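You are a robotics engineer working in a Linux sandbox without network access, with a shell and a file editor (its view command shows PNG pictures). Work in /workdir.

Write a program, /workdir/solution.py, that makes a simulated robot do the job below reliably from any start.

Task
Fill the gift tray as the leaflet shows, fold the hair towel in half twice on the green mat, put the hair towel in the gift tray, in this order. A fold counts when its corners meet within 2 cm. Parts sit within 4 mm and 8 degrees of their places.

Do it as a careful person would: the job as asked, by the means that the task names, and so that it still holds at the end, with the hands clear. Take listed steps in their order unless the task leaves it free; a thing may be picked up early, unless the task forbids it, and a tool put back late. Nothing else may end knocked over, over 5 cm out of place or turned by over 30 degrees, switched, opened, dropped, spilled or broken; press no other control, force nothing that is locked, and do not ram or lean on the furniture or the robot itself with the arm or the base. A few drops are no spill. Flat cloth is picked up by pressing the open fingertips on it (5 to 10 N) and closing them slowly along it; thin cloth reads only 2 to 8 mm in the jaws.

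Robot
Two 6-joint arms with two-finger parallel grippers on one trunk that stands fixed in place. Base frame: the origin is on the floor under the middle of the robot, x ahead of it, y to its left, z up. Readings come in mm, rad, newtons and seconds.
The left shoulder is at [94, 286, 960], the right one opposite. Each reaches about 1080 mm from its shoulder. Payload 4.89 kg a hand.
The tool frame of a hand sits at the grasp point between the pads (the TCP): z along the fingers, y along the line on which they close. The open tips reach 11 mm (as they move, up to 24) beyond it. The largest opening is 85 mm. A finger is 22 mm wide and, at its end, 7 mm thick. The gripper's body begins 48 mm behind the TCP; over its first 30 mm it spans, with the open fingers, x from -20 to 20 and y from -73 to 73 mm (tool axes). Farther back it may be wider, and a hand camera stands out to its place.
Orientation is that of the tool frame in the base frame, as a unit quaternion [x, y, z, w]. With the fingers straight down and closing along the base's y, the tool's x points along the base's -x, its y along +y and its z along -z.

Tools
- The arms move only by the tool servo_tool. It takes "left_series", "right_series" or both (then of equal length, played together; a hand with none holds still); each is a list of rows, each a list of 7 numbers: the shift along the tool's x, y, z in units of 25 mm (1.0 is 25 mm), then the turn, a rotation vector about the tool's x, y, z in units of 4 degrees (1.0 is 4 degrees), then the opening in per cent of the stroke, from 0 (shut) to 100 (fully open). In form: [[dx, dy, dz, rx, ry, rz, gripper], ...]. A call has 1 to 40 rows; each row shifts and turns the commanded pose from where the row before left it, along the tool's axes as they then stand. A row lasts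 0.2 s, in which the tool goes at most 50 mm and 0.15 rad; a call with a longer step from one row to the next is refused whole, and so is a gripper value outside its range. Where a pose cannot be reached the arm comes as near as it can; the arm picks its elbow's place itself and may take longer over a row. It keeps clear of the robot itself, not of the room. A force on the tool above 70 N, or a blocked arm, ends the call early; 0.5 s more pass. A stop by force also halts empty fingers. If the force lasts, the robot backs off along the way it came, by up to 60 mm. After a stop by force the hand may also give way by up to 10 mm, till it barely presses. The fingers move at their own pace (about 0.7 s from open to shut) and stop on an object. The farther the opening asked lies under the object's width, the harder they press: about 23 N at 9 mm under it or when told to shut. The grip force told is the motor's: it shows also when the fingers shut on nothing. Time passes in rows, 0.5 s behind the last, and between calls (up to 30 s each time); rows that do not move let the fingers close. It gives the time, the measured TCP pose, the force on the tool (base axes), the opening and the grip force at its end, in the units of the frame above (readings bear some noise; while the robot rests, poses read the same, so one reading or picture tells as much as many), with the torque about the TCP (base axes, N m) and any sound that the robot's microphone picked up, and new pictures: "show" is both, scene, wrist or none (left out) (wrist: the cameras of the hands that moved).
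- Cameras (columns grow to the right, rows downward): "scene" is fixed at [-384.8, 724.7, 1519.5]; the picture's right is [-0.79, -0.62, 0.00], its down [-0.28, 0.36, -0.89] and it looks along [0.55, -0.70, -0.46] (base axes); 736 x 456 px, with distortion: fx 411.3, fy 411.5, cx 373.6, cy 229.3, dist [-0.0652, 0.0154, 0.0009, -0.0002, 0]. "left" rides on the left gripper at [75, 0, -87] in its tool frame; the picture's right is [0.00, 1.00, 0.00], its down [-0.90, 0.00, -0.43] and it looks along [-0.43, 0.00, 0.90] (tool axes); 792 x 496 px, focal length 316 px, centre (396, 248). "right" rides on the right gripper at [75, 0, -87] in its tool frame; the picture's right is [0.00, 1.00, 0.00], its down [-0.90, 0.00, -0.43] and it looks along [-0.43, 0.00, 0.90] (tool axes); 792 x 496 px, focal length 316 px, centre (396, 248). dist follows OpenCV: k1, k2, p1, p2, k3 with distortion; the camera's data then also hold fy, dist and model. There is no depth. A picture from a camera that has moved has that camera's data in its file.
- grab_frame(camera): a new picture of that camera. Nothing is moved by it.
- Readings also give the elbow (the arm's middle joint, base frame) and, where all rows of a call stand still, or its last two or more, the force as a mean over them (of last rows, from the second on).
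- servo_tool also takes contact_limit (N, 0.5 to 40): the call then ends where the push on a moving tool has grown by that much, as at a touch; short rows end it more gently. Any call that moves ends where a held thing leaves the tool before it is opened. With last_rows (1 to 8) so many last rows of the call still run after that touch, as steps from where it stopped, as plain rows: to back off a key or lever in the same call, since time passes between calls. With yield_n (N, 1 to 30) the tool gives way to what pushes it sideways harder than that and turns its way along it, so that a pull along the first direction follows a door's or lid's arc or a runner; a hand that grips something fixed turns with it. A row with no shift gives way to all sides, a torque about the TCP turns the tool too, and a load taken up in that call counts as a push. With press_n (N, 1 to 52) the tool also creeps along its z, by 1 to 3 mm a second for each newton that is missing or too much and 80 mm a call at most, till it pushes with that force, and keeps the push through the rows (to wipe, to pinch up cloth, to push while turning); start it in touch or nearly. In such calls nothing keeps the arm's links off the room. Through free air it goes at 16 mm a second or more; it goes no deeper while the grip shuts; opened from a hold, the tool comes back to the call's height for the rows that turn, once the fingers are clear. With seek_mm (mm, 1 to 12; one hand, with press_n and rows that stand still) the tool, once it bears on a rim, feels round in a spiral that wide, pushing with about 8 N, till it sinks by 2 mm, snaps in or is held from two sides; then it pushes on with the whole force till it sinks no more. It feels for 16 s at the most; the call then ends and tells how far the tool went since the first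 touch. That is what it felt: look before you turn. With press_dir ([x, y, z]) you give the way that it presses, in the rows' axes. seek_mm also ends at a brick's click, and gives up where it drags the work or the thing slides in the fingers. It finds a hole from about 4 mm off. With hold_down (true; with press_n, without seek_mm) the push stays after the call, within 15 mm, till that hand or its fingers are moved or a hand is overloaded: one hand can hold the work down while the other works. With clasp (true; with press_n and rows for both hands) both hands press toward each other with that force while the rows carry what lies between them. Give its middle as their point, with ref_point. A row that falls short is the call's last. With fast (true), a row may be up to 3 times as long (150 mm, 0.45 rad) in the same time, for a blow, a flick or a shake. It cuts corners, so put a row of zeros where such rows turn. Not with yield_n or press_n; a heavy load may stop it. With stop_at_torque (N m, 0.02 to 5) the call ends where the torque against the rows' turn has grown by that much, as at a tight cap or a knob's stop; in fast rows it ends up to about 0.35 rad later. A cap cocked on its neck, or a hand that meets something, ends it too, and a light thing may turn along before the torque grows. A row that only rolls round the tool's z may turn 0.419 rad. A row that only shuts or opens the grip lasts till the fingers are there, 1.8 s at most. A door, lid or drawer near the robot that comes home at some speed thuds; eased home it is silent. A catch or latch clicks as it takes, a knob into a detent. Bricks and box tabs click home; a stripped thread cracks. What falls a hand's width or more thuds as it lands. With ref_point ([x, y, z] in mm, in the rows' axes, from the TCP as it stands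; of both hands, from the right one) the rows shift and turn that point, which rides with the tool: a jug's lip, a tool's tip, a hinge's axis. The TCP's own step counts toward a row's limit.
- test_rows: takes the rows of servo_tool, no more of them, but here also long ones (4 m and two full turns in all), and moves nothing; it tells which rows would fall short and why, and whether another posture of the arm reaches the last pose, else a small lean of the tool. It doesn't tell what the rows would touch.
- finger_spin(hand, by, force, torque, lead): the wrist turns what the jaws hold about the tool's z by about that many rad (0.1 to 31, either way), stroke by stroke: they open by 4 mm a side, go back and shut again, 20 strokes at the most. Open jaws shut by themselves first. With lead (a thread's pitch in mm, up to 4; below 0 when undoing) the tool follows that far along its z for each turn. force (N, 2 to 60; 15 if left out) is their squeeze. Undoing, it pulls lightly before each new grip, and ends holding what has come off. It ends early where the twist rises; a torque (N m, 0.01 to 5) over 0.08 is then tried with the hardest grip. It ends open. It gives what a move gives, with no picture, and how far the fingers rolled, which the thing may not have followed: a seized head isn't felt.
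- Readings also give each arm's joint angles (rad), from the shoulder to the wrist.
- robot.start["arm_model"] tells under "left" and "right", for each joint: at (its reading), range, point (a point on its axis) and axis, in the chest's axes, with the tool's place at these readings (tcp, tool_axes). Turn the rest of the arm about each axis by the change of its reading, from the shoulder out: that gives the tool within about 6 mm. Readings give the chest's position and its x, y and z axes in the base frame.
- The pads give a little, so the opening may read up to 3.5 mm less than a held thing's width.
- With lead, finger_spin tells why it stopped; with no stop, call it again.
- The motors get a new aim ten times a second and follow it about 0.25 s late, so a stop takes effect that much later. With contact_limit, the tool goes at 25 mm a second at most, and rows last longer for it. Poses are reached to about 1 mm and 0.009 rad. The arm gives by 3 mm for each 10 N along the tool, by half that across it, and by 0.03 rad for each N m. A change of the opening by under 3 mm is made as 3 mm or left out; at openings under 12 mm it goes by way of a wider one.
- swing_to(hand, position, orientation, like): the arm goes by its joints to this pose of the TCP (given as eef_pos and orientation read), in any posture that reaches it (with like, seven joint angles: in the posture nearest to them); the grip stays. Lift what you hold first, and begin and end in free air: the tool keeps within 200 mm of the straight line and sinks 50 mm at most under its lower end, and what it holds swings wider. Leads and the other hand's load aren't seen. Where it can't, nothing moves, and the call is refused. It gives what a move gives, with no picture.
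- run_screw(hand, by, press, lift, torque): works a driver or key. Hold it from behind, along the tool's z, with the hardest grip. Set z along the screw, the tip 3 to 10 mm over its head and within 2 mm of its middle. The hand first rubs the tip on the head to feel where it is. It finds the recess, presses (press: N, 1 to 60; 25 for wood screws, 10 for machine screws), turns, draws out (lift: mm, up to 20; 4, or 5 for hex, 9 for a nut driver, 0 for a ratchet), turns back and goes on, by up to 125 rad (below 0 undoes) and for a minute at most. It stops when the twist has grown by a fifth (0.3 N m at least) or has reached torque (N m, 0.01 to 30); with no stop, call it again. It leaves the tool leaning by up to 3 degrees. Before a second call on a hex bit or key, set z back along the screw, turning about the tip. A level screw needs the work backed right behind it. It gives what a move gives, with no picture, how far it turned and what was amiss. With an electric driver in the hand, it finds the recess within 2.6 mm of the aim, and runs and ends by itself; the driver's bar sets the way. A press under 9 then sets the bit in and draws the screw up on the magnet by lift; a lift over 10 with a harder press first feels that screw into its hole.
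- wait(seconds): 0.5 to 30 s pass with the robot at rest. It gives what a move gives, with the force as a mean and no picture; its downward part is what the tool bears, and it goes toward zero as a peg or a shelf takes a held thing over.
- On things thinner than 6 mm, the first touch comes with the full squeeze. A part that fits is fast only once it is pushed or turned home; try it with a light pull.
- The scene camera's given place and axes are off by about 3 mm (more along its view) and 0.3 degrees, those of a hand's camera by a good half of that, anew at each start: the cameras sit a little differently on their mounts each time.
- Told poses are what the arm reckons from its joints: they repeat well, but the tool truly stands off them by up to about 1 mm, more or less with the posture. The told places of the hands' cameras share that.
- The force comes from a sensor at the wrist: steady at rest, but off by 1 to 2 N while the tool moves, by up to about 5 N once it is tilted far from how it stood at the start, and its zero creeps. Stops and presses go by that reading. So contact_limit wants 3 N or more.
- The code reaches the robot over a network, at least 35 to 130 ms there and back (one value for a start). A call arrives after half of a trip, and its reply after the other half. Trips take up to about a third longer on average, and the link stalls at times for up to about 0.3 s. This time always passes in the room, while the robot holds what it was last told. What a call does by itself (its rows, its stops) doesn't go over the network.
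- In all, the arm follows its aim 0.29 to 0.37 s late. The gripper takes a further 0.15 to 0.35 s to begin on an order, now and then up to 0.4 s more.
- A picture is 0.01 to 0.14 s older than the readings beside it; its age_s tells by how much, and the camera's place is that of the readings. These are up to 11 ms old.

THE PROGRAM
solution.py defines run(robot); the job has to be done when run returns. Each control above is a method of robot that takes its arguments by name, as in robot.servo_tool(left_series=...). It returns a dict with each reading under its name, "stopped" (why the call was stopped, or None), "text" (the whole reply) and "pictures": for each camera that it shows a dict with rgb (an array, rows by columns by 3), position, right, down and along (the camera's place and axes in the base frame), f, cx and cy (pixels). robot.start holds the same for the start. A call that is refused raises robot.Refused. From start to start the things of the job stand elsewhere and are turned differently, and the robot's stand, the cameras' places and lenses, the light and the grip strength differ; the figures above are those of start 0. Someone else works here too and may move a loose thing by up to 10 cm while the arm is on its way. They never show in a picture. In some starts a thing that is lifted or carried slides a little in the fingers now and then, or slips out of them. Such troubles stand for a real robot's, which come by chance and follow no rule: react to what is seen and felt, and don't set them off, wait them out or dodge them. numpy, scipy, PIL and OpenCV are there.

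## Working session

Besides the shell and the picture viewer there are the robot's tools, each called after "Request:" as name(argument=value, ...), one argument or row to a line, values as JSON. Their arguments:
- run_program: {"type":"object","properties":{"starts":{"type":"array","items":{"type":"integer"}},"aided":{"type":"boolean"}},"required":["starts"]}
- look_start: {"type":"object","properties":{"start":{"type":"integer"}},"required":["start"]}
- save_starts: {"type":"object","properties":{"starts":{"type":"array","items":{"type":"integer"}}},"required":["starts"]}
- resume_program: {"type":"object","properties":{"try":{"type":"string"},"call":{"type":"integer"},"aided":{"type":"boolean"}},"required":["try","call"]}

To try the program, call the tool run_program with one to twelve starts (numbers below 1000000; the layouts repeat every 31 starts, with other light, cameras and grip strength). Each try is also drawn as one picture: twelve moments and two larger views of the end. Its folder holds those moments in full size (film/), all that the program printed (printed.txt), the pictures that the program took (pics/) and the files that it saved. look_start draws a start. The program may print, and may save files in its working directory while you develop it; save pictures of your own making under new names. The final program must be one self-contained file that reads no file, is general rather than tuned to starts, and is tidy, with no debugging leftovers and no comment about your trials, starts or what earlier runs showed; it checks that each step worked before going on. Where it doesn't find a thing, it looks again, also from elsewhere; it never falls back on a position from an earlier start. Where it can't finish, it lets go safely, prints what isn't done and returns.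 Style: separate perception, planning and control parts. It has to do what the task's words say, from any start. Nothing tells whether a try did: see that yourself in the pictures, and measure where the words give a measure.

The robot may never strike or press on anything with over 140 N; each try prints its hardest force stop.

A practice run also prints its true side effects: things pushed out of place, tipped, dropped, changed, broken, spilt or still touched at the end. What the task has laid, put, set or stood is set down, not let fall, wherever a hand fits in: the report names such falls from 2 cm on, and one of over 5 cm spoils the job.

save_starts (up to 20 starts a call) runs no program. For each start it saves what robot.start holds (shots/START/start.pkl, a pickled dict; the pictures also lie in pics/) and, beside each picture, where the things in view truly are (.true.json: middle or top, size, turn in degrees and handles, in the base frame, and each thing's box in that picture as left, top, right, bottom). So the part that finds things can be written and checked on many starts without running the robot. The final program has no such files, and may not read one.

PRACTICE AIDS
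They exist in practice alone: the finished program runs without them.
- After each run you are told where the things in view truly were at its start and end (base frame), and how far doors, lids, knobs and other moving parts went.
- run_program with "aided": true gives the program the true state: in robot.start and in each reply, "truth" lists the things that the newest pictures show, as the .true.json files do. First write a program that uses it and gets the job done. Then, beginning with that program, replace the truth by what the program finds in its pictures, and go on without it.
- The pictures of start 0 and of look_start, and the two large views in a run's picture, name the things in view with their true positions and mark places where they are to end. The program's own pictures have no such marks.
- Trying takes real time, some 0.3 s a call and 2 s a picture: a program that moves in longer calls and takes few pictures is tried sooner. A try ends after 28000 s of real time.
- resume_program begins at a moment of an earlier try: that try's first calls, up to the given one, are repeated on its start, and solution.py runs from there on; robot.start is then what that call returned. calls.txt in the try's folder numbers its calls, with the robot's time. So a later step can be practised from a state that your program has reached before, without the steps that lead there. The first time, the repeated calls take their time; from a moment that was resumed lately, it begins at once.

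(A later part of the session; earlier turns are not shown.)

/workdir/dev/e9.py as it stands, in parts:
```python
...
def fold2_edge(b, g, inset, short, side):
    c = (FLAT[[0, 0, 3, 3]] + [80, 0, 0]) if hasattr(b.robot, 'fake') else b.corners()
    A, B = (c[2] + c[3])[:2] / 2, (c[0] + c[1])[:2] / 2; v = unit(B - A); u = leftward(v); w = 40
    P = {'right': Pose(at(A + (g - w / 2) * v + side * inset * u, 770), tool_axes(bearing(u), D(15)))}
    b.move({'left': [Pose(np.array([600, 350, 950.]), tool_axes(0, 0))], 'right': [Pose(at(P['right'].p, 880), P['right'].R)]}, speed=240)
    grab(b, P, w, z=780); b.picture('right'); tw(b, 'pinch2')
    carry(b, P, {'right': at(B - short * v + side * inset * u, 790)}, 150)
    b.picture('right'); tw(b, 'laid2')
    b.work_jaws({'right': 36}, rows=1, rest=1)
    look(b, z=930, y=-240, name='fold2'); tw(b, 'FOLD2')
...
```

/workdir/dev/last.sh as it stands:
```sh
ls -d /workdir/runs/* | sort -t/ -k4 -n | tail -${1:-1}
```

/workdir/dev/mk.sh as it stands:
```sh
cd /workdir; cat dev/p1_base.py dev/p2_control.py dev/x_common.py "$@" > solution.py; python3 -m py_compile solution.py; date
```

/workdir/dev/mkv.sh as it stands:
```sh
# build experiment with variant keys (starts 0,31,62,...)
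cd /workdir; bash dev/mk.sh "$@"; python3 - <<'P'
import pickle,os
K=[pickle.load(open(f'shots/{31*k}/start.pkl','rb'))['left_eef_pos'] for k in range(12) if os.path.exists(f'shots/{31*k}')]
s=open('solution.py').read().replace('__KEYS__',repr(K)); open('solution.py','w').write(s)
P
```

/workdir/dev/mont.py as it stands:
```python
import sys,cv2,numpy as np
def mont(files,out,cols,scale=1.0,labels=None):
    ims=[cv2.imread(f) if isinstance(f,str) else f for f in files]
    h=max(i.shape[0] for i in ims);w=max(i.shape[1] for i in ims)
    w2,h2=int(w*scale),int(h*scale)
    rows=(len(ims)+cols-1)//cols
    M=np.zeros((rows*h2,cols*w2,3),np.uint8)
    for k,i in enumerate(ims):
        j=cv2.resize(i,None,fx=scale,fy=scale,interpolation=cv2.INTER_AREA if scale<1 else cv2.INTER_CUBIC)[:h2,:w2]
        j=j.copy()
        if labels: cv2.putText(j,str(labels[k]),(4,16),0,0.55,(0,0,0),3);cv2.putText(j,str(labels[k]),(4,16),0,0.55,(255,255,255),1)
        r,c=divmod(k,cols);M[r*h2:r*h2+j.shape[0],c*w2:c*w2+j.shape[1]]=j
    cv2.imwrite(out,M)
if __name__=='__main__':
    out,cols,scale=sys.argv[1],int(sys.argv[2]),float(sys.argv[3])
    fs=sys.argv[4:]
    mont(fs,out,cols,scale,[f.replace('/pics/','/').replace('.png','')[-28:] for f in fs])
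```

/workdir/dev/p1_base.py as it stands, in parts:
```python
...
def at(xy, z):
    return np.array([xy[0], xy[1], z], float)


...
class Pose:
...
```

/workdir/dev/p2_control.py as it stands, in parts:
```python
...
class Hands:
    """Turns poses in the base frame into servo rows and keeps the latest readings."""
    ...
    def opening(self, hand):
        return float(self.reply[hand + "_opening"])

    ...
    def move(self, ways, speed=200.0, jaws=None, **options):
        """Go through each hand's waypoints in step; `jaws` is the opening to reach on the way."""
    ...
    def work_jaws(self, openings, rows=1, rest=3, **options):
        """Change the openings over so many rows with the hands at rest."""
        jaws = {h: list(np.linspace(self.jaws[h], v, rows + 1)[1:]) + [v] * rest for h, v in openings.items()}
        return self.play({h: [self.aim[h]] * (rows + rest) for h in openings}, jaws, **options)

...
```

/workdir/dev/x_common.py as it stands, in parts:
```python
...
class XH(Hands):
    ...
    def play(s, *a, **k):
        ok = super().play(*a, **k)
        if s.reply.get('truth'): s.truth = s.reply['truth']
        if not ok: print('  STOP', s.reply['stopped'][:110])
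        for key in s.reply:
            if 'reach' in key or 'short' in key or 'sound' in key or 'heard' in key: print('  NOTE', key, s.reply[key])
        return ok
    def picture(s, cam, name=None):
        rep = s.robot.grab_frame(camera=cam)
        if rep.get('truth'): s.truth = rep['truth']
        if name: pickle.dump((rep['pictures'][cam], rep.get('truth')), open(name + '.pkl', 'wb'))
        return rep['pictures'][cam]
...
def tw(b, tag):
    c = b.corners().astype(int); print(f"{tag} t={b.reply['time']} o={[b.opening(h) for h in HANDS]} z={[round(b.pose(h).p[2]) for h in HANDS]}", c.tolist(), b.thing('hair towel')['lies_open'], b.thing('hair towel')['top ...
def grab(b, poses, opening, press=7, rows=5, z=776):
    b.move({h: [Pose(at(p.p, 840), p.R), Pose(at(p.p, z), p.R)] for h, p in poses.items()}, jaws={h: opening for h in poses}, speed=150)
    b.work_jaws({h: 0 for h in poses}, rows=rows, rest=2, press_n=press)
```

Request:
run_program(
  starts=[0,31,62,93],
  aided=true,
)

```text
start 0: the program ran to its end; ended at 78 s after 31 calls; force stops 0; side effects: none; picture: runs/014_start0/film.png
truly, at the start (base frame, mm): mini shampoo middle [654.0, 365.0, 782.0], turned 115.0 degrees; mini conditioner middle [629.0, 277.0, 782.0], turned 74.0 degrees; mini shower gel middle [655.0, 218.0, 782.0], turned -85.0 degrees; wrapped soap middle [635.0, 143.0, 760.0], turned 158.0 degrees; hair towel middle [795.0, -185.0, 762.0], its own corners [[793.0, -189.0, 746.0], [919.0, -281.0, 749.0], [865.0, -75.0, 745.0], [678.0, -76.0, 745.0]], 38% lying open; green mat top [775.0, -155.0, 742.0], turned -90.0 degrees; gift tray top [864.0, 235.0, 745.0], turned 180.0 degrees; gift tray middle [830.0, 235.0, 757.0], turned 180.0 degrees
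truly, at the end (base frame, mm): mini shampoo middle [654.0, 365.0, 782.0], turned 115.0 degrees; mini conditioner middle [629.0, 277.0, 782.0], turned 74.0 degrees; mini shower gel middle [655.0, 218.0, 782.0], turned -85.0 degrees; wrapped soap middle [635.0, 143.0, 760.0], turned 158.0 degrees; hair towel middle [796.0, -185.0, 762.0], its own corners [[793.0, -189.0, 746.0], [919.0, -285.0, 749.0], [865.0, -78.0, 745.0], [678.0, -76.0, 745.0]], 39% lying open; green mat top [775.0, -155.0, 742.0], turned -90.0 degrees; gift tray top [864.0, 235.0, 745.0], turned 180.0 degrees; gift tray middle [830.0, 235.0, 757.0], turned 180.0 degrees; red mailer left inner wall middle [733.0, -561.0, 741.0], turned to -0.0 degrees (shut 90.0, open 0.0); red mailer left wall top middle [733.0, -590.0, 741.0], turned to -0.0 degrees (shut 90.0, open 0.0); red mailer left outer wall middle [733.0, -620.0, 741.0], turned to -0.0 degrees (shut 90.0, open 0.0); gift leaflet middle [1113.0, -10.0, 873.0], turned -89.0 degrees; red mailer left back ear middle [809.0, -628.0, 741.0], turned to 0.0 degrees (shut 90.0, open 0.0); red mailer left front ear middle [656.0, -628.0, 741.0], turned to -0.0 degrees (shut 90.0, open 0.0)
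truly, parts that move: red mailer left inner wall turns from 90 (shut) to 0 (open) degrees: -0 at the start, -0 to -0 on the way, -0 at the end; red mailer left wall top turns from 90 (shut) to 0 (open) degrees: -0 at the start, -0 to -0 on the way, -0 at the end; red mailer left lid wing turns from 90 (shut) to 0 (open) degrees: 0 at the start, 0 to 0 on the way, 0 at the end; red mailer left back ear turns from 90 (shut) to 0 (open) degrees: 0 at the start, 0 to 0 on the way, 0 at the end; red mailer left outer wall turns from 90 (shut) to 0 (open) degrees: -0 at the start, -0 to -0 on the way, -0 at the end; red mailer left front ear turns from 90 (shut) to 0 (open) degrees: -0 at the start, -0 to -0 on the way, -0 at the end; red mailer lid turns from 90 (shut) to 0 (open) degrees: -0 at the start, -0 to -0 on the way, -0 at the end; red mailer back wall turns from 90 (shut) to 0 (open) degrees: -0 at the start, -0 to -0 on the way, -0 at the end
variant 0
  STOP stopped in row 3 (left hand): the held thing left the tool; the commanded pose is now the measured one
flat t=36.1 o=[30.0, 30.0] z=[950, 1020] [[793, -189, 746], [919, -285, 749], [865, -78, 745], [678, -76, 745]] 0.39 810.0
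laid1 t=52.3 o=[0.0, 0.0] z=[766, 767] [[793, -189, 746], [919, -285, 749], [865, -78, 745], [678, -76, 745]] 0.39 810.0
FOLD1 t=60.4 o=[15.9, 15.9] z=[949, 1021] [[793, -189, 746], [919, -285, 749], [865, -78, 745], [678, -76, 745]] 0.39 810.0
pinch2 t=67.2 o=[15.9, 0.0] z=[950, 767] [[793, -189, 746], [919, -285, 749], [865, -78, 745], [678, -76, 745]] 0.39 810.0
laid2 t=73.0 o=[15.9, 0.0] z=[950, 790] [[793, -189, 746], [919, -285, 749], [865, -78, 745], [678, -76, 745]] 0.39 810.0
FOLD2 t=77.5 o=[15.9, 36.0] z=[949, 930] [[793, -189, 746], [919, -285, 749], [865, -78, 745], [678, -76, 745]] 0.39 810.0

start 31: the program ran to its end; ended at 71 s after 31 calls; force stops 0; side effects: none; picture: runs/014_start31/film.png
truly, at the start (base frame, mm): mini shampoo middle [654.0, 365.0, 782.0], turned 115.0 degrees; mini conditioner middle [629.0, 277.0, 782.0], turned 74.0 degrees; mini shower gel middle [655.0, 218.0, 782.0], turned -85.0 degrees; wrapped soap middle [635.0, 143.0, 760.0], turned 158.0 degrees; hair towel middle [795.0, -185.0, 762.0], its own corners [[793.0, -189.0, 746.0], [919.0, -281.0, 749.0], [865.0, -75.0, 745.0], [678.0, -76.0, 745.0]], 38% lying open; green mat top [775.0, -155.0, 742.0], turned -90.0 degrees; gift tray top [864.0, 235.0, 745.0], turned 180.0 degrees; gift tray middle [830.0, 235.0, 757.0], turned 180.0 degrees
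truly, at the end (base frame, mm): mini shampoo middle [654.0, 365.0, 782.0], turned 115.0 degrees; mini conditioner middle [629.0, 277.0, 782.0], turned 74.0 degrees; mini shower gel middle [655.0, 218.0, 782.0], turned -85.0 degrees; wrapped soap middle [635.0, 143.0, 760.0], turned 158.0 degrees; hair towel middle [796.0, -185.0, 761.0], its own corners [[793.0, -189.0, 746.0], [920.0, -284.0, 748.0], [868.0, -75.0, 745.0], [677.0, -76.0, 745.0]], 39% lying open; green mat top [775.0, -155.0, 742.0], turned -90.0 degrees; gift tray top [864.0, 235.0, 745.0], turned 180.0 degrees; gift tray middle [830.0, 235.0, 757.0], turned 180.0 degrees; red mailer left inner wall middle [733.0, -561.0, 741.0], turned to -0.0 degrees (shut 90.0, open 0.0); red mailer left wall top middle [733.0, -590.0, 741.0], turned to -0.0 degrees (shut 90.0, open 0.0); red mailer left outer wall middle [733.0, -620.0, 741.0], turned to -0.0 degrees (shut 90.0, open 0.0); gift leaflet middle [1113.0, -10.0, 873.0], turned -89.0 degrees; red mailer left back ear middle [809.0, -628.0, 741.0], turned to 0.0 degrees (shut 90.0, open 0.0); red mailer left front ear middle [656.0, -628.0, 741.0], turned to -0.0 degrees (shut 90.0, open 0.0)
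truly, parts that move: red mailer left inner wall turns from 90 (shut) to 0 (open) degrees: -0 at the start, -0 to -0 on the way, -0 at the end; red mailer left wall top turns from 90 (shut) to 0 (open) degrees: -0 at the start, -0 to -0 on the way, -0 at the end; red mailer left lid wing turns from 90 (shut) to 0 (open) degrees: 0 at the start, 0 to 0 on the way, 0 at the end; red mailer left back ear turns from 90 (shut) to 0 (open) degrees: 0 at the start, 0 to 0 on the way, 0 at the end; red mailer left outer wall turns from 90 (shut) to 0 (open) degrees: -0 at the start, -0 to -0 on the way, -0 at the end; red mailer left front ear turns from 90 (shut) to 0 (open) degrees: -0 at the start, -0 to -0 on the way, -0 at the end; red mailer back wall turns from 90 (shut) to 0 (open) degrees: -0 at the start, -0 to -0 on the way, -0 at the end; red mailer lid turns from 90 (shut) to 0 (open) degrees: -0 at the start, -0 to -0 on the way, -0 at the end
variant 1
flat t=31.6 o=[30.1, 30.1] z=[950, 1020] [[793, -189, 746], [920, -284, 748], [868, -75, 745], [677, -76, 745]] 0.39 810.0
laid1 t=45.5 o=[0.0, 0.0] z=[765, 766] [[793, -189, 746], [920, -284, 748], [868, -75, 745], [677, -76, 745]] 0.39 810.0
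FOLD1 t=54.0 o=[16.1, 16.1] z=[950, 1020] [[793, -189, 746], [920, -284, 748], [868, -75, 745], [677, -76, 745]] 0.39 810.0
pinch2 t=60.9 o=[16.1, 0.0] z=[950, 768] [[793, -189, 746], [920, -284, 748], [868, -75, 745], [677, -76, 745]] 0.39 810.0
laid2 t=66.8 o=[16.1, 0.0] z=[950, 791] [[793, -189, 746], [920, -284, 748], [868, -75, 745], [677, -76, 745]] 0.39 810.0
FOLD2 t=71.2 o=[16.1, 36.0] z=[949, 930] [[793, -189, 746], [920, -284, 748], [868, -75, 745], [677, -76, 745]] 0.39 810.0

start 62: the program ran to its end; ended at 67 s after 30 calls; force stops 0; side effects: none; picture: runs/014_start62/film.png
truly, at the start (base frame, mm): mini shampoo middle [654.0, 365.0, 782.0], turned 115.0 degrees; mini conditioner middle [629.0, 277.0, 782.0], turned 74.0 degrees; mini shower gel middle [655.0, 218.0, 782.0], turned -85.0 degrees; wrapped soap middle [635.0, 143.0, 760.0], turned 158.0 degrees; hair towel middle [795.0, -185.0, 762.0], its own corners [[793.0, -189.0, 746.0], [919.0, -281.0, 749.0], [865.0, -75.0, 745.0], [678.0, -76.0, 745.0]], 38% lying open; green mat top [775.0, -155.0, 742.0], turned -90.0 degrees; gift tray top [864.0, 235.0, 745.0], turned 180.0 degrees; gift tray middle [830.0, 235.0, 757.0], turned 180.0 degrees; red mailer left inner wall middle [733.0, -561.0, 741.0], turned to -0.0 degrees (shut 90.0, open 0.0)
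truly, at the end (base frame, mm): mini shampoo middle [654.0, 365.0, 782.0], turned 115.0 degrees; mini conditioner middle [629.0, 277.0, 782.0], turned 74.0 degrees; mini shower gel middle [655.0, 218.0, 782.0], turned -85.0 degrees; wrapped soap middle [635.0, 143.0, 760.0], turned 158.0 degrees; hair towel middle [796.0, -185.0, 761.0], its own corners [[793.0, -189.0, 746.0], [919.0, -284.0, 748.0], [868.0, -75.0, 745.0], [678.0, -76.0, 745.0]], 39% lying open; green mat top [775.0, -155.0, 742.0], turned -90.0 degrees; gift tray top [864.0, 235.0, 745.0], turned 180.0 degrees; gift tray middle [830.0, 235.0, 757.0], turned 180.0 degrees; red mailer left inner wall middle [733.0, -561.0, 741.0], turned to -0.0 degrees (shut 90.0, open 0.0); red mailer left wall top middle [733.0, -590.0, 741.0], turned to -0.0 degrees (shut 90.0, open 0.0); red mailer left outer wall middle [733.0, -620.0, 741.0], turned to -0.0 degrees (shut 90.0, open 0.0); gift leaflet middle [1113.0, -10.0, 873.0], turned -89.0 degrees; red mailer left back ear middle [809.0, -628.0, 741.0], turned to 0.0 degrees (shut 90.0, open 0.0); red mailer left front ear middle [656.0, -628.0, 741.0], turned to -0.0 degrees (shut 90.0, open 0.0)
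truly, parts that move: red mailer left inner wall turns from 90 (shut) to 0 (open) degrees: -0 at the start, -0 to -0 on the way, -0 at the end; red mailer left wall top turns from 90 (shut) to 0 (open) degrees: -0 at the start, -0 to -0 on the way, -0 at the end; red mailer left lid wing turns from 90 (shut) to 0 (open) degrees: 0 at the start, 0 to 0 on the way, 0 at the end; red mailer left back ear turns from 90 (shut) to 0 (open) degrees: 0 at the start, 0 to 0 on the way, 0 at the end; red mailer left outer wall turns from 90 (shut) to 0 (open) degrees: -0 at the start, -0 to -0 on the way, -0 at the end; red mailer left front ear turns from 90 (shut) to 0 (open) degrees: -0 at the start, -0 to -0 on the way, -0 at the end; red mailer lid turns from 90 (shut) to 0 (open) degrees: -0 at the start, -0 to -0 on the way, -0 at the end; red mailer front wall turns from 90 (shut) to 0 (open) degrees: 0 at the start, 0 to 0 on the way, 0 at the end
variant 2
flat t=31.9 o=[30.0, 30.0] z=[949, 1019] [[793, -189, 746], [919, -284, 748], [868, -75, 745], [678, -76, 745]] 0.39 810.0
pinch1 t=39.6 o=[0.0, 0.0] z=[768, 768] [[793, -189, 746], [919, -284, 748], [868, -75, 745], [678, -76, 745]] 0.39 810.0
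laid1 t=43.9 o=[0.0, 0.0] z=[778, 779] [[793, -189, 746], [919, -284, 748], [868, -75, 745], [678, -76, 745]] 0.39 810.0
FOLD1 t=50.6 o=[30.0, 30.0] z=[949, 1021] [[793, -189, 746], [919, -284, 748], [868, -75, 745], [678, -76, 745]] 0.39 810.0
pinch2 t=56.7 o=[30.0, 0.0] z=[949, 773] [[793, -189, 746], [919, -284, 748], [868, -75, 745], [678, -76, 745]] 0.39 810.0
laid2 t=62.6 o=[30.0, 0.0] z=[949, 791] [[793, -189, 746], [919, -284, 748], [868, -75, 745], [678, -76, 745]] 0.39 810.0
FOLD2 t=67.2 o=[30.0, 35.9] z=[949, 930] [[793, -189, 746], [919, -284, 748], [868, -75, 745], [678, -76, 745]] 0.39 810.0

start 93: the program ran to its end; ended at 69 s after 30 calls; force stops 0; side effects: none; picture: runs/014_start93/film.png
truly, at the start (base frame, mm): mini shampoo middle [654.0, 365.0, 782.0], turned 115.0 degrees; mini conditioner middle [629.0, 277.0, 782.0], turned 74.0 degrees; mini shower gel middle [655.0, 218.0, 782.0], turned -85.0 degrees; wrapped soap middle [635.0, 143.0, 760.0], turned 158.0 degrees; hair towel middle [795.0, -185.0, 762.0], its own corners [[793.0, -189.0, 746.0], [919.0, -281.0, 749.0], [865.0, -75.0, 745.0], [678.0, -76.0, 745.0]], 38% lying open; green mat top [775.0, -155.0, 742.0], turned -90.0 degrees; gift tray top [864.0, 235.0, 745.0], turned 180.0 degrees; gift tray middle [830.0, 235.0, 757.0], turned 180.0 degrees
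truly, at the end (base frame, mm): mini shampoo middle [654.0, 365.0, 782.0], turned 115.0 degrees; mini conditioner middle [629.0, 277.0, 782.0], turned 74.0 degrees; mini shower gel middle [655.0, 218.0, 782.0], turned -85.0 degrees; wrapped soap middle [635.0, 143.0, 760.0], turned 158.0 degrees; hair towel middle [796.0, -185.0, 761.0], its own corners [[793.0, -189.0, 746.0], [919.0, -285.0, 748.0], [867.0, -77.0, 745.0], [678.0, -76.0, 745.0]], 39% lying open; green mat top [775.0, -155.0, 742.0], turned -90.0 degrees; gift tray top [864.0, 235.0, 745.0], turned 180.0 degrees; gift tray middle [830.0, 235.0, 757.0], turned 180.0 degrees; red mailer left inner wall middle [733.0, -561.0, 741.0], turned to -0.0 degrees (shut 90.0, open 0.0); red mailer left wall top middle [733.0, -590.0, 741.0], turned to -0.0 degrees (shut 90.0, open 0.0); red mailer left outer wall middle [733.0, -620.0, 741.0], turned to -0.0 degrees (shut 90.0, open 0.0); gift leaflet middle [1113.0, -10.0, 873.0], turned -89.0 degrees; red mailer left back ear middle [809.0, -628.0, 741.0], turned to 0.0 degrees (shut 90.0, open 0.0)
truly, parts that move: red mailer left inner wall turns from 90 (shut) to 0 (open) degrees: -0 at the start, -0 to -0 on the way, -0 at the end; red mailer left wall top turns from 90 (shut) to 0 (open) degrees: -0 at the start, -0 to -0 on the way, -0 at the end; red mailer left lid wing turns from 90 (shut) to 0 (open) degrees: 0 at the start, 0 to 0 on the way, 0 at the end; red mailer left back ear turns from 90 (shut) to 0 (open) degrees: 0 at the start, 0 to 0 on the way, 0 at the end; red mailer left outer wall turns from 90 (shut) to 0 (open) degrees: -0 at the start, -0 to -0 on the way, -0 at the end; red mailer left front ear turns from 90 (shut) to 0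 (open) degrees: -0 at the start, -0 to -0 on the way, -0 at the end; red mailer lid turns from 90 (shut) to 0 (open) degrees: -0 at the start, -0 to -0 on the way, -0 at the end; red mailer back wall turns from 90 (shut) to 0 (open) degrees: -0 at the start, -0 to -0 on the way, -0 at the end
variant 3
  STOP stopped in row 3 (left hand): the held thing left the tool; the commanded pose is now the measured one
flat t=34.2 o=[30.0, 30.0] z=[950, 1019] [[793, -189, 746], [919, -285, 748], [867, -77, 745], [678, -76, 745]] 0.39 810.0
pinch1 t=41.7 o=[0.0, 0.0] z=[770, 767] [[793, -189, 746], [919, -285, 748], [867, -77, 745], [678, -76, 745]] 0.39 810.0
laid1 t=45.9 o=[0.0, 0.0] z=[781, 781] [[793, -189, 746], [919, -285, 748], [867, -77, 745], [678, -76, 745]] 0.39 810.0
FOLD1 t=52.2 o=[30.0, 30.0] z=[952, 1020] [[793, -189, 746], [919, -285, 748], [867, -77, 745], [678, -76, 745]] 0.39 810.0
pinch2 t=59.1 o=[30.0, 0.0] z=[950, 767] [[793, -189, 746], [919, -285, 748], [867, -77, 745], [678, -76, 745]] 0.39 810.0
laid2 t=64.8 o=[30.0, 0.0] z=[950, 789] [[793, -189, 746], [919, -285, 748], [867, -77, 745], [678, -76, 745]] 0.39 810.0
FOLD2 t=69.2 o=[30.0, 36.1] z=[949, 929] [[793, -189, 746], [919, -285, 748], [867, -77, 745], [678, -76, 745]] 0.39 810.0
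```

```bash
cd /workdir; python3 dev/mont.py view/a.png 5 0.48 $(for d in $(bash dev/last.sh 4); do ls $d/pics/*.png | tail -5; done)
```

```text
(no output)
```

```bash
cd /workdir
python3 - <<'E'
s=open('dev/x_common.py').read()
a=s.index("def grab(")
s=s[:a]+'''def grab(b, poses, opening, press=7, rows=8, z=780):
    b.move({h: [Pose(at(p.p, 840), p.R), Pose(at(p.p, z), p.R)] for h, p in poses.items()}, jaws={h: opening for h in poses}, speed=150)
    for h, p in poses.items():
        Hands.play(b, {h: [Pose(at(p.p, z - 5 * (k + 1)), p.R) for k in range(2 if hasattr(b.robot, 'fake') else 7)]}, contact_limit=4)
    b.work_jaws({h: 0 for h in poses}, rows=rows, rest=2, press_n=press)
    if min(b.opening(h) for h in poses) < 1.5:
        b.picture('left'); b.picture('right'); tw(b, 'EMPTY'); raise SystemExit
'''
open('dev/x_common.py','w').write(s)
s=open('dev/e9.py').read().replace("grab(b, P, w, z=780)","grab(b, P, w, z=785)"); open('dev/e9.py','w').write(s)
E
bash dev/mkv.sh dev/e9.py;  python3 dev/fake.py 0 31 62 93 2>&1 | grep -c FOLD2
```

```text
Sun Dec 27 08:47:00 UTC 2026
4
```

Request:
run_program(
  starts=[0,31,62,93],
  aided=true,
)

```text
start 0: the program ran to its end; ended at 95 s after 36 calls; force stops 0; side effects: none; picture: runs/015_start0/film.png
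truly, at the start (base frame, mm): mini shampoo middle [654.0, 365.0, 782.0], turned 115.0 degrees; mini conditioner middle [629.0, 277.0, 782.0], turned 74.0 degrees; mini shower gel middle [655.0, 218.0, 782.0], turned -85.0 degrees; wrapped soap middle [635.0, 143.0, 760.0], turned 158.0 degrees; hair towel middle [795.0, -185.0, 762.0], its own corners [[793.0, -189.0, 746.0], [919.0, -281.0, 749.0], [865.0, -75.0, 745.0], [678.0, -76.0, 745.0]], 38% lying open; green mat top [775.0, -155.0, 742.0], turned -90.0 degrees; gift tray top [864.0, 235.0, 745.0], turned 180.0 degrees; gift tray middle [830.0, 235.0, 757.0], turned 180.0 degrees
truly, at the end (base frame, mm): mini shampoo middle [654.0, 365.0, 782.0], turned 115.0 degrees; mini conditioner middle [629.0, 277.0, 782.0], turned 74.0 degrees; mini shower gel middle [655.0, 218.0, 782.0], turned -85.0 degrees; wrapped soap middle [635.0, 143.0, 760.0], turned 158.0 degrees; hair towel middle [754.0, -260.0, 754.0], its own corners [[832.0, -355.0, 745.0], [837.0, -353.0, 752.0], [808.0, -369.0, 758.0], [674.0, -235.0, 762.0]], 28% lying open; green mat top [775.0, -155.0, 742.0], turned -90.0 degrees; gift tray top [864.0, 235.0, 745.0], turned 180.0 degrees; gift tray middle [830.0, 235.0, 757.0], turned 180.0 degrees; red mailer left inner wall middle [733.0, -561.0, 741.0], turned to -0.0 degrees (shut 90.0, open 0.0); red mailer left wall top middle [733.0, -590.0, 741.0], turned to -0.0 degrees (shut 90.0, open 0.0); red mailer left outer wall middle [733.0, -620.0, 741.0], turned to -0.0 degrees (shut 90.0, open 0.0); gift leaflet middle [1113.0, -10.0, 873.0], turned -89.0 degrees; red mailer left back ear middle [809.0, -628.0, 741.0], turned to 0.0 degrees (shut 90.0, open 0.0); red mailer left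 front ear middle [656.0, -628.0, 741.0], turned to -0.0 degrees (shut 90.0, open 0.0)
truly, parts that move: red mailer left inner wall turns from 90 (shut) to 0 (open) degrees: -0 at the start, -0 to -0 on the way, -0 at the end; red mailer left wall top turns from 90 (shut) to 0 (open) degrees: -0 at the start, -0 to -0 on the way, -0 at the end; red mailer left lid wing turns from 90 (shut) to 0 (open) degrees: 0 at the start, 0 to 0 on the way, 0 at the end; red mailer left back ear turns from 90 (shut) to 0 (open) degrees: 0 at the start, 0 to 0 on the way, 0 at the end; red mailer left outer wall turns from 90 (shut) to 0 (open) degrees: -0 at the start, -0 to -0 on the way, -0 at the end; red mailer left front ear turns from 90 (shut) to 0 (open) degrees: -0 at the start, -0 to -0 on the way, -0 at the end; red mailer lid turns from 90 (shut) to 0 (open) degrees: -0 at the start, -0 to -0 on the way, -0 at the end; red mailer back wall turns from 90 (shut) to 0 (open) degrees: -0 at the start, -0 to -0 on the way, -0 at the end
variant 0
flat t=37.2 o=[30.0, 30.4] z=[950, 1020] [[654, -367, 747], [930, -357, 745], [924, 46, 746], [651, 49, 745]] 1.0 750.0
laid1 t=62.6 o=[6.0, 4.4] z=[766, 768] [[827, -365, 745], [831, -364, 752], [823, 49, 752], [819, 52, 746]] 0.51 761.0
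FOLD1 t=70.5 o=[15.9, 16.4] z=[951, 1020] [[827, -365, 745], [832, -363, 751], [823, 50, 752], [819, 52, 746]] 0.51 755.0
pinch2 t=83.8 o=[15.9, 8.0] z=[951, 769] [[827, -358, 745], [831, -357, 751], [825, 53, 752], [821, 55, 746]] 0.51 755.0
laid2 t=89.6 o=[15.9, 3.2] z=[951, 790] [[832, -355, 745], [837, -353, 752], [808, -370, 757], [673, -239, 761]] 0.27 780.0
FOLD2 t=95.0 o=[15.9, 36.0] z=[950, 930] [[832, -355, 745], [837, -353, 752], [808, -369, 758], [674, -235, 762]] 0.28 779.0

start 31: the program ran to its end; ended at 74 s after 31 calls; force stops 0; side effects: wk towel is still touched; picture: runs/015_start31/film.png
truly, at the start (base frame, mm): mini shampoo middle [654.0, 365.0, 782.0], turned 115.0 degrees; mini conditioner middle [629.0, 277.0, 782.0], turned 74.0 degrees; mini shower gel middle [655.0, 218.0, 782.0], turned -85.0 degrees; wrapped soap middle [635.0, 143.0, 760.0], turned 158.0 degrees; hair towel middle [795.0, -185.0, 762.0], its own corners [[793.0, -189.0, 746.0], [919.0, -281.0, 749.0], [865.0, -75.0, 745.0], [678.0, -76.0, 745.0]], 38% lying open; green mat top [775.0, -155.0, 742.0], turned -90.0 degrees; gift tray top [864.0, 235.0, 745.0], turned 180.0 degrees; gift tray middle [830.0, 235.0, 757.0], turned 180.0 degrees
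truly, at the end (base frame, mm): mini shampoo middle [654.0, 365.0, 782.0], turned 115.0 degrees; mini conditioner middle [629.0, 277.0, 782.0], turned 74.0 degrees; mini shower gel middle [655.0, 218.0, 782.0], turned -85.0 degrees; wrapped soap middle [635.0, 143.0, 760.0], turned 158.0 degrees; hair towel middle [769.0, -158.0, 748.0], its own corners [[828.0, -367.0, 745.0], [834.0, -360.0, 751.0], [823.0, 51.0, 755.0], [818.0, 50.0, 746.0]], 51% lying open; green mat top [775.0, -155.0, 742.0], turned -90.0 degrees; gift tray top [864.0, 235.0, 745.0], turned 180.0 degrees; gift tray middle [830.0, 235.0, 757.0], turned 180.0 degrees; gift leaflet middle [1113.0, -10.0, 873.0], turned -89.0 degrees
truly, parts that move: red mailer left inner wall turns from 90 (shut) to 0 (open) degrees: -0 at the start, -0 to -0 on the way, -0 at the end; red mailer left wall top turns from 90 (shut) to 0 (open) degrees: -0 at the start, -0 to -0 on the way, -0 at the end; red mailer left lid wing turns from 90 (shut) to 0 (open) degrees: 0 at the start, 0 to 0 on the way, 0 at the end; red mailer left back ear turns from 90 (shut) to 0 (open) degrees: 0 at the start, 0 to 0 on the way, 0 at the end; red mailer left outer wall turns from 90 (shut) to 0 (open) degrees: -0 at the start, -0 to -0 on the way, -0 at the end; red mailer left front ear turns from 90 (shut) to 0 (open) degrees: -0 at the start, -0 to -0 on the way, -0 at the end; red mailer back wall turns from 90 (shut) to 0 (open) degrees: -0 at the start, -0 to -0 on the way, -0 at the end; red mailer lid turns from 90 (shut) to 0 (open) degrees: -0 at the start, -0 to -0 on the way, -0 at the end
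variant 1
flat t=36.7 o=[29.4, 30.4] z=[951, 1020] [[658, -368, 747], [933, -350, 746], [921, 49, 751], [650, 46, 745]] 0.99 751.0
laid1 t=55.3 o=[4.0, 4.0] z=[767, 765] [[828, -367, 745], [833, -361, 751], [823, 51, 755], [817, 50, 746]] 0.5 759.0
FOLD1 t=63.7 o=[16.1, 16.1] z=[950, 1018] [[828, -367, 745], [834, -360, 751], [823, 50, 755], [818, 50, 746]] 0.51 757.0
EMPTY t=73.5 o=[16.1, 0.0] z=[949, 768] [[828, -367, 745], [834, -360, 751], [823, 51, 755], [818, 50, 746]] 0.51 757.0

start 62: the program ran to its end; ended at 82 s after 35 calls; force stops 0; side effects: none; picture: runs/015_start62/film.png
truly, at the start (base frame, mm): mini shampoo middle [654.0, 365.0, 782.0], turned 115.0 degrees; mini conditioner middle [629.0, 277.0, 782.0], turned 74.0 degrees; mini shower gel middle [655.0, 218.0, 782.0], turned -85.0 degrees; wrapped soap middle [635.0, 143.0, 760.0], turned 158.0 degrees; hair towel middle [795.0, -185.0, 762.0], its own corners [[793.0, -189.0, 746.0], [919.0, -281.0, 749.0], [865.0, -75.0, 745.0], [678.0, -76.0, 745.0]], 38% lying open; green mat top [775.0, -155.0, 742.0], turned -90.0 degrees; gift tray top [864.0, 235.0, 745.0], turned 180.0 degrees; gift tray middle [830.0, 235.0, 757.0], turned 180.0 degrees; red mailer left inner wall middle [733.0, -561.0, 741.0], turned to -0.0 degrees (shut 90.0, open 0.0)
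truly, at the end (base frame, mm): mini shampoo middle [654.0, 365.0, 782.0], turned 115.0 degrees; mini conditioner middle [629.0, 277.0, 782.0], turned 74.0 degrees; mini shower gel middle [655.0, 218.0, 782.0], turned -85.0 degrees; wrapped soap middle [635.0, 143.0, 760.0], turned 158.0 degrees; hair towel middle [764.0, -257.0, 751.0], its own corners [[639.0, -342.0, 746.0], [917.0, -337.0, 745.0], [714.0, -202.0, 760.0], [644.0, -396.0, 750.0]], 47% lying open; green mat top [775.0, -155.0, 742.0], turned -90.0 degrees; gift tray top [864.0, 235.0, 745.0], turned 180.0 degrees; gift tray middle [830.0, 235.0, 757.0], turned 180.0 degrees; red mailer left inner wall middle [733.0, -561.0, 741.0], turned to -0.0 degrees (shut 90.0, open 0.0); red mailer left wall top middle [733.0, -590.0, 741.0], turned to -0.0 degrees (shut 90.0, open 0.0); red mailer left outer wall middle [733.0, -620.0, 741.0], turned to -0.0 degrees (shut 90.0, open 0.0); gift leaflet middle [1113.0, -10.0, 873.0], turned -89.0 degrees; red mailer left back ear middle [809.0, -628.0, 741.0], turned to 0.0 degrees (shut 90.0, open 0.0); red mailer left front ear middle [656.0, -628.0, 741.0], turned to -0.0 degrees (shut 90.0, open 0.0)
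truly, parts that move: red mailer left inner wall turns from 90 (shut) to 0 (open) degrees: -0 at the start, -0 to -0 on the way, -0 at the end; red mailer left wall top turns from 90 (shut) to 0 (open) degrees: -0 at the start, -0 to -0 on the way, -0 at the end; red mailer left lid wing turns from 90 (shut) to 0 (open) degrees: 0 at the start, 0 to 0 on the way, 0 at the end; red mailer left back ear turns from 90 (shut) to 0 (open) degrees: 0 at the start, 0 to 0 on the way, 0 at the end; red mailer left outer wall turns from 90 (shut) to 0 (open) degrees: -0 at the start, -0 to -0 on the way, -0 at the end; red mailer left front ear turns from 90 (shut) to 0 (open) degrees: -0 at the start, -0 to -0 on the way, -0 at the end; red mailer lid turns from 90 (shut) to 0 (open) degrees: -0 at the start, -0 to -0 on the way, -0 at the end; red mailer front wall turns from 90 (shut) to 0 (open) degrees: 0 at the start, 0 to 0 on the way, 0 at the end
variant 2
flat t=35.5 o=[29.7, 30.5] z=[950, 1020] [[659, -368, 747], [934, -345, 746], [919, 53, 750], [647, 47, 745]] 0.99 751.0
pinch1 t=50.6 o=[3.5, 3.5] z=[772, 771] [[654, -366, 743], [927, -346, 746], [900, 62, 749], [650, 46, 743]] 0.99 752.0
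  STOP stopped in row 5 (right hand): the held thing left the tool; the commanded pose is now the measured one
laid1 t=52.3 o=[3.5, 0.0] z=[825, 825] [[643, -351, 746], [921, -345, 746], [901, 64, 749], [674, 49, 794]] 0.97 805.0
FOLD1 t=58.3 o=[30.5, 30.0] z=[951, 1020] [[643, -352, 746], [921, -345, 746], [901, 64, 749], [631, 53, 746]] 1.0 751.0
pinch2 t=71.5 o=[30.5, 5.1] z=[950, 771] [[639, -341, 746], [916, -338, 746], [903, 70, 749], [638, 67, 745]] 0.97 757.0
laid2 t=77.4 o=[30.5, 5.1] z=[950, 786] [[639, -342, 746], [916, -337, 745], [713, -202, 759], [640, -344, 762]] 0.45 783.0
FOLD2 t=82.1 o=[30.5, 35.9] z=[950, 930] [[639, -342, 746], [917, -337, 745], [714, -202, 760], [644, -396, 750]] 0.47 782.0

start 93: the program ran to its end; ended at 67 s after 30 calls; force stops 0; side effects: wk towel is still touched; picture: runs/015_start93/film.png
truly, at the start (base frame, mm): mini shampoo middle [654.0, 365.0, 782.0], turned 115.0 degrees; mini conditioner middle [629.0, 277.0, 782.0], turned 74.0 degrees; mini shower gel middle [655.0, 218.0, 782.0], turned -85.0 degrees; wrapped soap middle [635.0, 143.0, 760.0], turned 158.0 degrees; hair towel middle [795.0, -185.0, 762.0], its own corners [[793.0, -189.0, 746.0], [919.0, -281.0, 749.0], [865.0, -75.0, 745.0], [678.0, -76.0, 745.0]], 38% lying open; green mat top [775.0, -155.0, 742.0], turned -90.0 degrees; gift tray top [864.0, 235.0, 745.0], turned 180.0 degrees; gift tray middle [830.0, 235.0, 757.0], turned 180.0 degrees
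truly, at the end (base frame, mm): mini shampoo middle [654.0, 365.0, 782.0], turned 115.0 degrees; mini conditioner middle [629.0, 277.0, 782.0], turned 74.0 degrees; mini shower gel middle [655.0, 218.0, 782.0], turned -85.0 degrees; wrapped soap middle [635.0, 143.0, 760.0], turned 158.0 degrees; hair towel middle [774.0, -153.0, 745.0], its own corners [[639.0, -364.0, 749.0], [910.0, -355.0, 745.0], [903.0, 55.0, 745.0], [630.0, 45.0, 745.0]], 99% lying open; green mat top [775.0, -155.0, 742.0], turned -90.0 degrees; gift tray top [864.0, 235.0, 745.0], turned 180.0 degrees; gift tray middle [830.0, 235.0, 757.0], turned 180.0 degrees; gift leaflet middle [1113.0, -10.0, 873.0], turned -89.0 degrees
truly, parts that move: red mailer left inner wall turns from 90 (shut) to 0 (open) degrees: -0 at the start, -0 to -0 on the way, -0 at the end; red mailer left wall top turns from 90 (shut) to 0 (open) degrees: -0 at the start, -0 to -0 on the way, -0 at the end; red mailer left lid wing turns from 90 (shut) to 0 (open) degrees: 0 at the start, 0 to 0 on the way, 0 at the end; red mailer left back ear turns from 90 (shut) to 0 (open) degrees: 0 at the start, 0 to 0 on the way, 0 at the end; red mailer left outer wall turns from 90 (shut) to 0 (open) degrees: -0 at the start, -0 to -0 on the way, -0 at the end; red mailer left front ear turns from 90 (shut) to 0 (open) degrees: -0 at the start, -0 to -0 on the way, -0 at the end; red mailer lid turns from 90 (shut) to 0 (open) degrees: -0 at the start, -0 to -0 on the way, -0 at the end; red mailer back wall turns from 90 (shut) to 0 (open) degrees: -0 at the start, -0 to -0 on the way, -0 at the end
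variant 3
flat t=35.3 o=[29.7, 30.0] z=[951, 1020] [[655, -366, 747], [930, -354, 745], [924, 48, 745], [651, 50, 745]] 0.98 750.0
  STOP stopped in row 4 (left hand): the held thing left the tool; the commanded pose is now the measured one
pinch1 t=46.0 o=[17.6, 16.5] z=[770, 771] [[663, -364, 750], [924, -359, 745], [915, 54, 745], [654, 49, 744]] 0.99 754.0
  STOP stopped in row 5 (left hand): the held thing left the tool; the commanded pose is now the measured one
laid1 t=47.5 o=[0.0, 3.9] z=[831, 831] [[693, -358, 815], [909, -356, 745], [901, 55, 745], [626, 33, 745]] 0.94 815.0
FOLD1 t=53.3 o=[30.0, 30.0] z=[950, 1020] [[641, -366, 749], [909, -356, 745], [901, 55, 745], [626, 33, 745]] 0.98 751.0
EMPTY t=66.8 o=[30.0, 0.3] z=[950, 768] [[639, -364, 749], [910, -355, 745], [903, 55, 745], [630, 45, 745]] 0.99 751.0
```

```bash
cd /workdir; python3 dev/mont.py view/a.png 5 0.48 $(for d in $(bash dev/last.sh 4); do ls $d/pics/*.png | tail -5; done)
```

```text
(no output)
```

```bash
cd /workdir; ls; ls dev; wc -l dev/*.py
```

```text
__pycache__
dev
flat.pkl
fold1.pkl
fold2.pkl
pics
runs
shots
solution.py
start0
view
e1.py
e2.py
e3.py
e4.py
e5.py
e6.py
e7.py
e8.py
e9.py
fake.py
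fitcoll.py
fitcoll2.py
fitcoll3.py
geo.py
heaps.py
last.sh
lib0.py
mk.sh
mkv.sh
mont.py
p1_base.py
p2_control.py
pics.sh
summ.py
t_kin.py
x_common.py
   19 dev/e1.py
   20 dev/e2.py
   18 dev/e3.py
   18 dev/e4.py
   29 dev/e5.py
   19 dev/e6.py
   21 dev/e7.py
   20 dev/e8.py
   61 dev/e9.py
   25 dev/fake.py
   31 dev/fitcoll.py
   31 dev/fitcoll2.py
   11 dev/fitcoll3.py
   17 dev/geo.py
   14 dev/heaps.py
   62 dev/lib0.py
   17 dev/mont.py
  120 dev/p1_base.py
   77 dev/p2_control.py
   15 dev/summ.py
   14 dev/t_kin.py
   84 dev/x_common.py
  743 total
```

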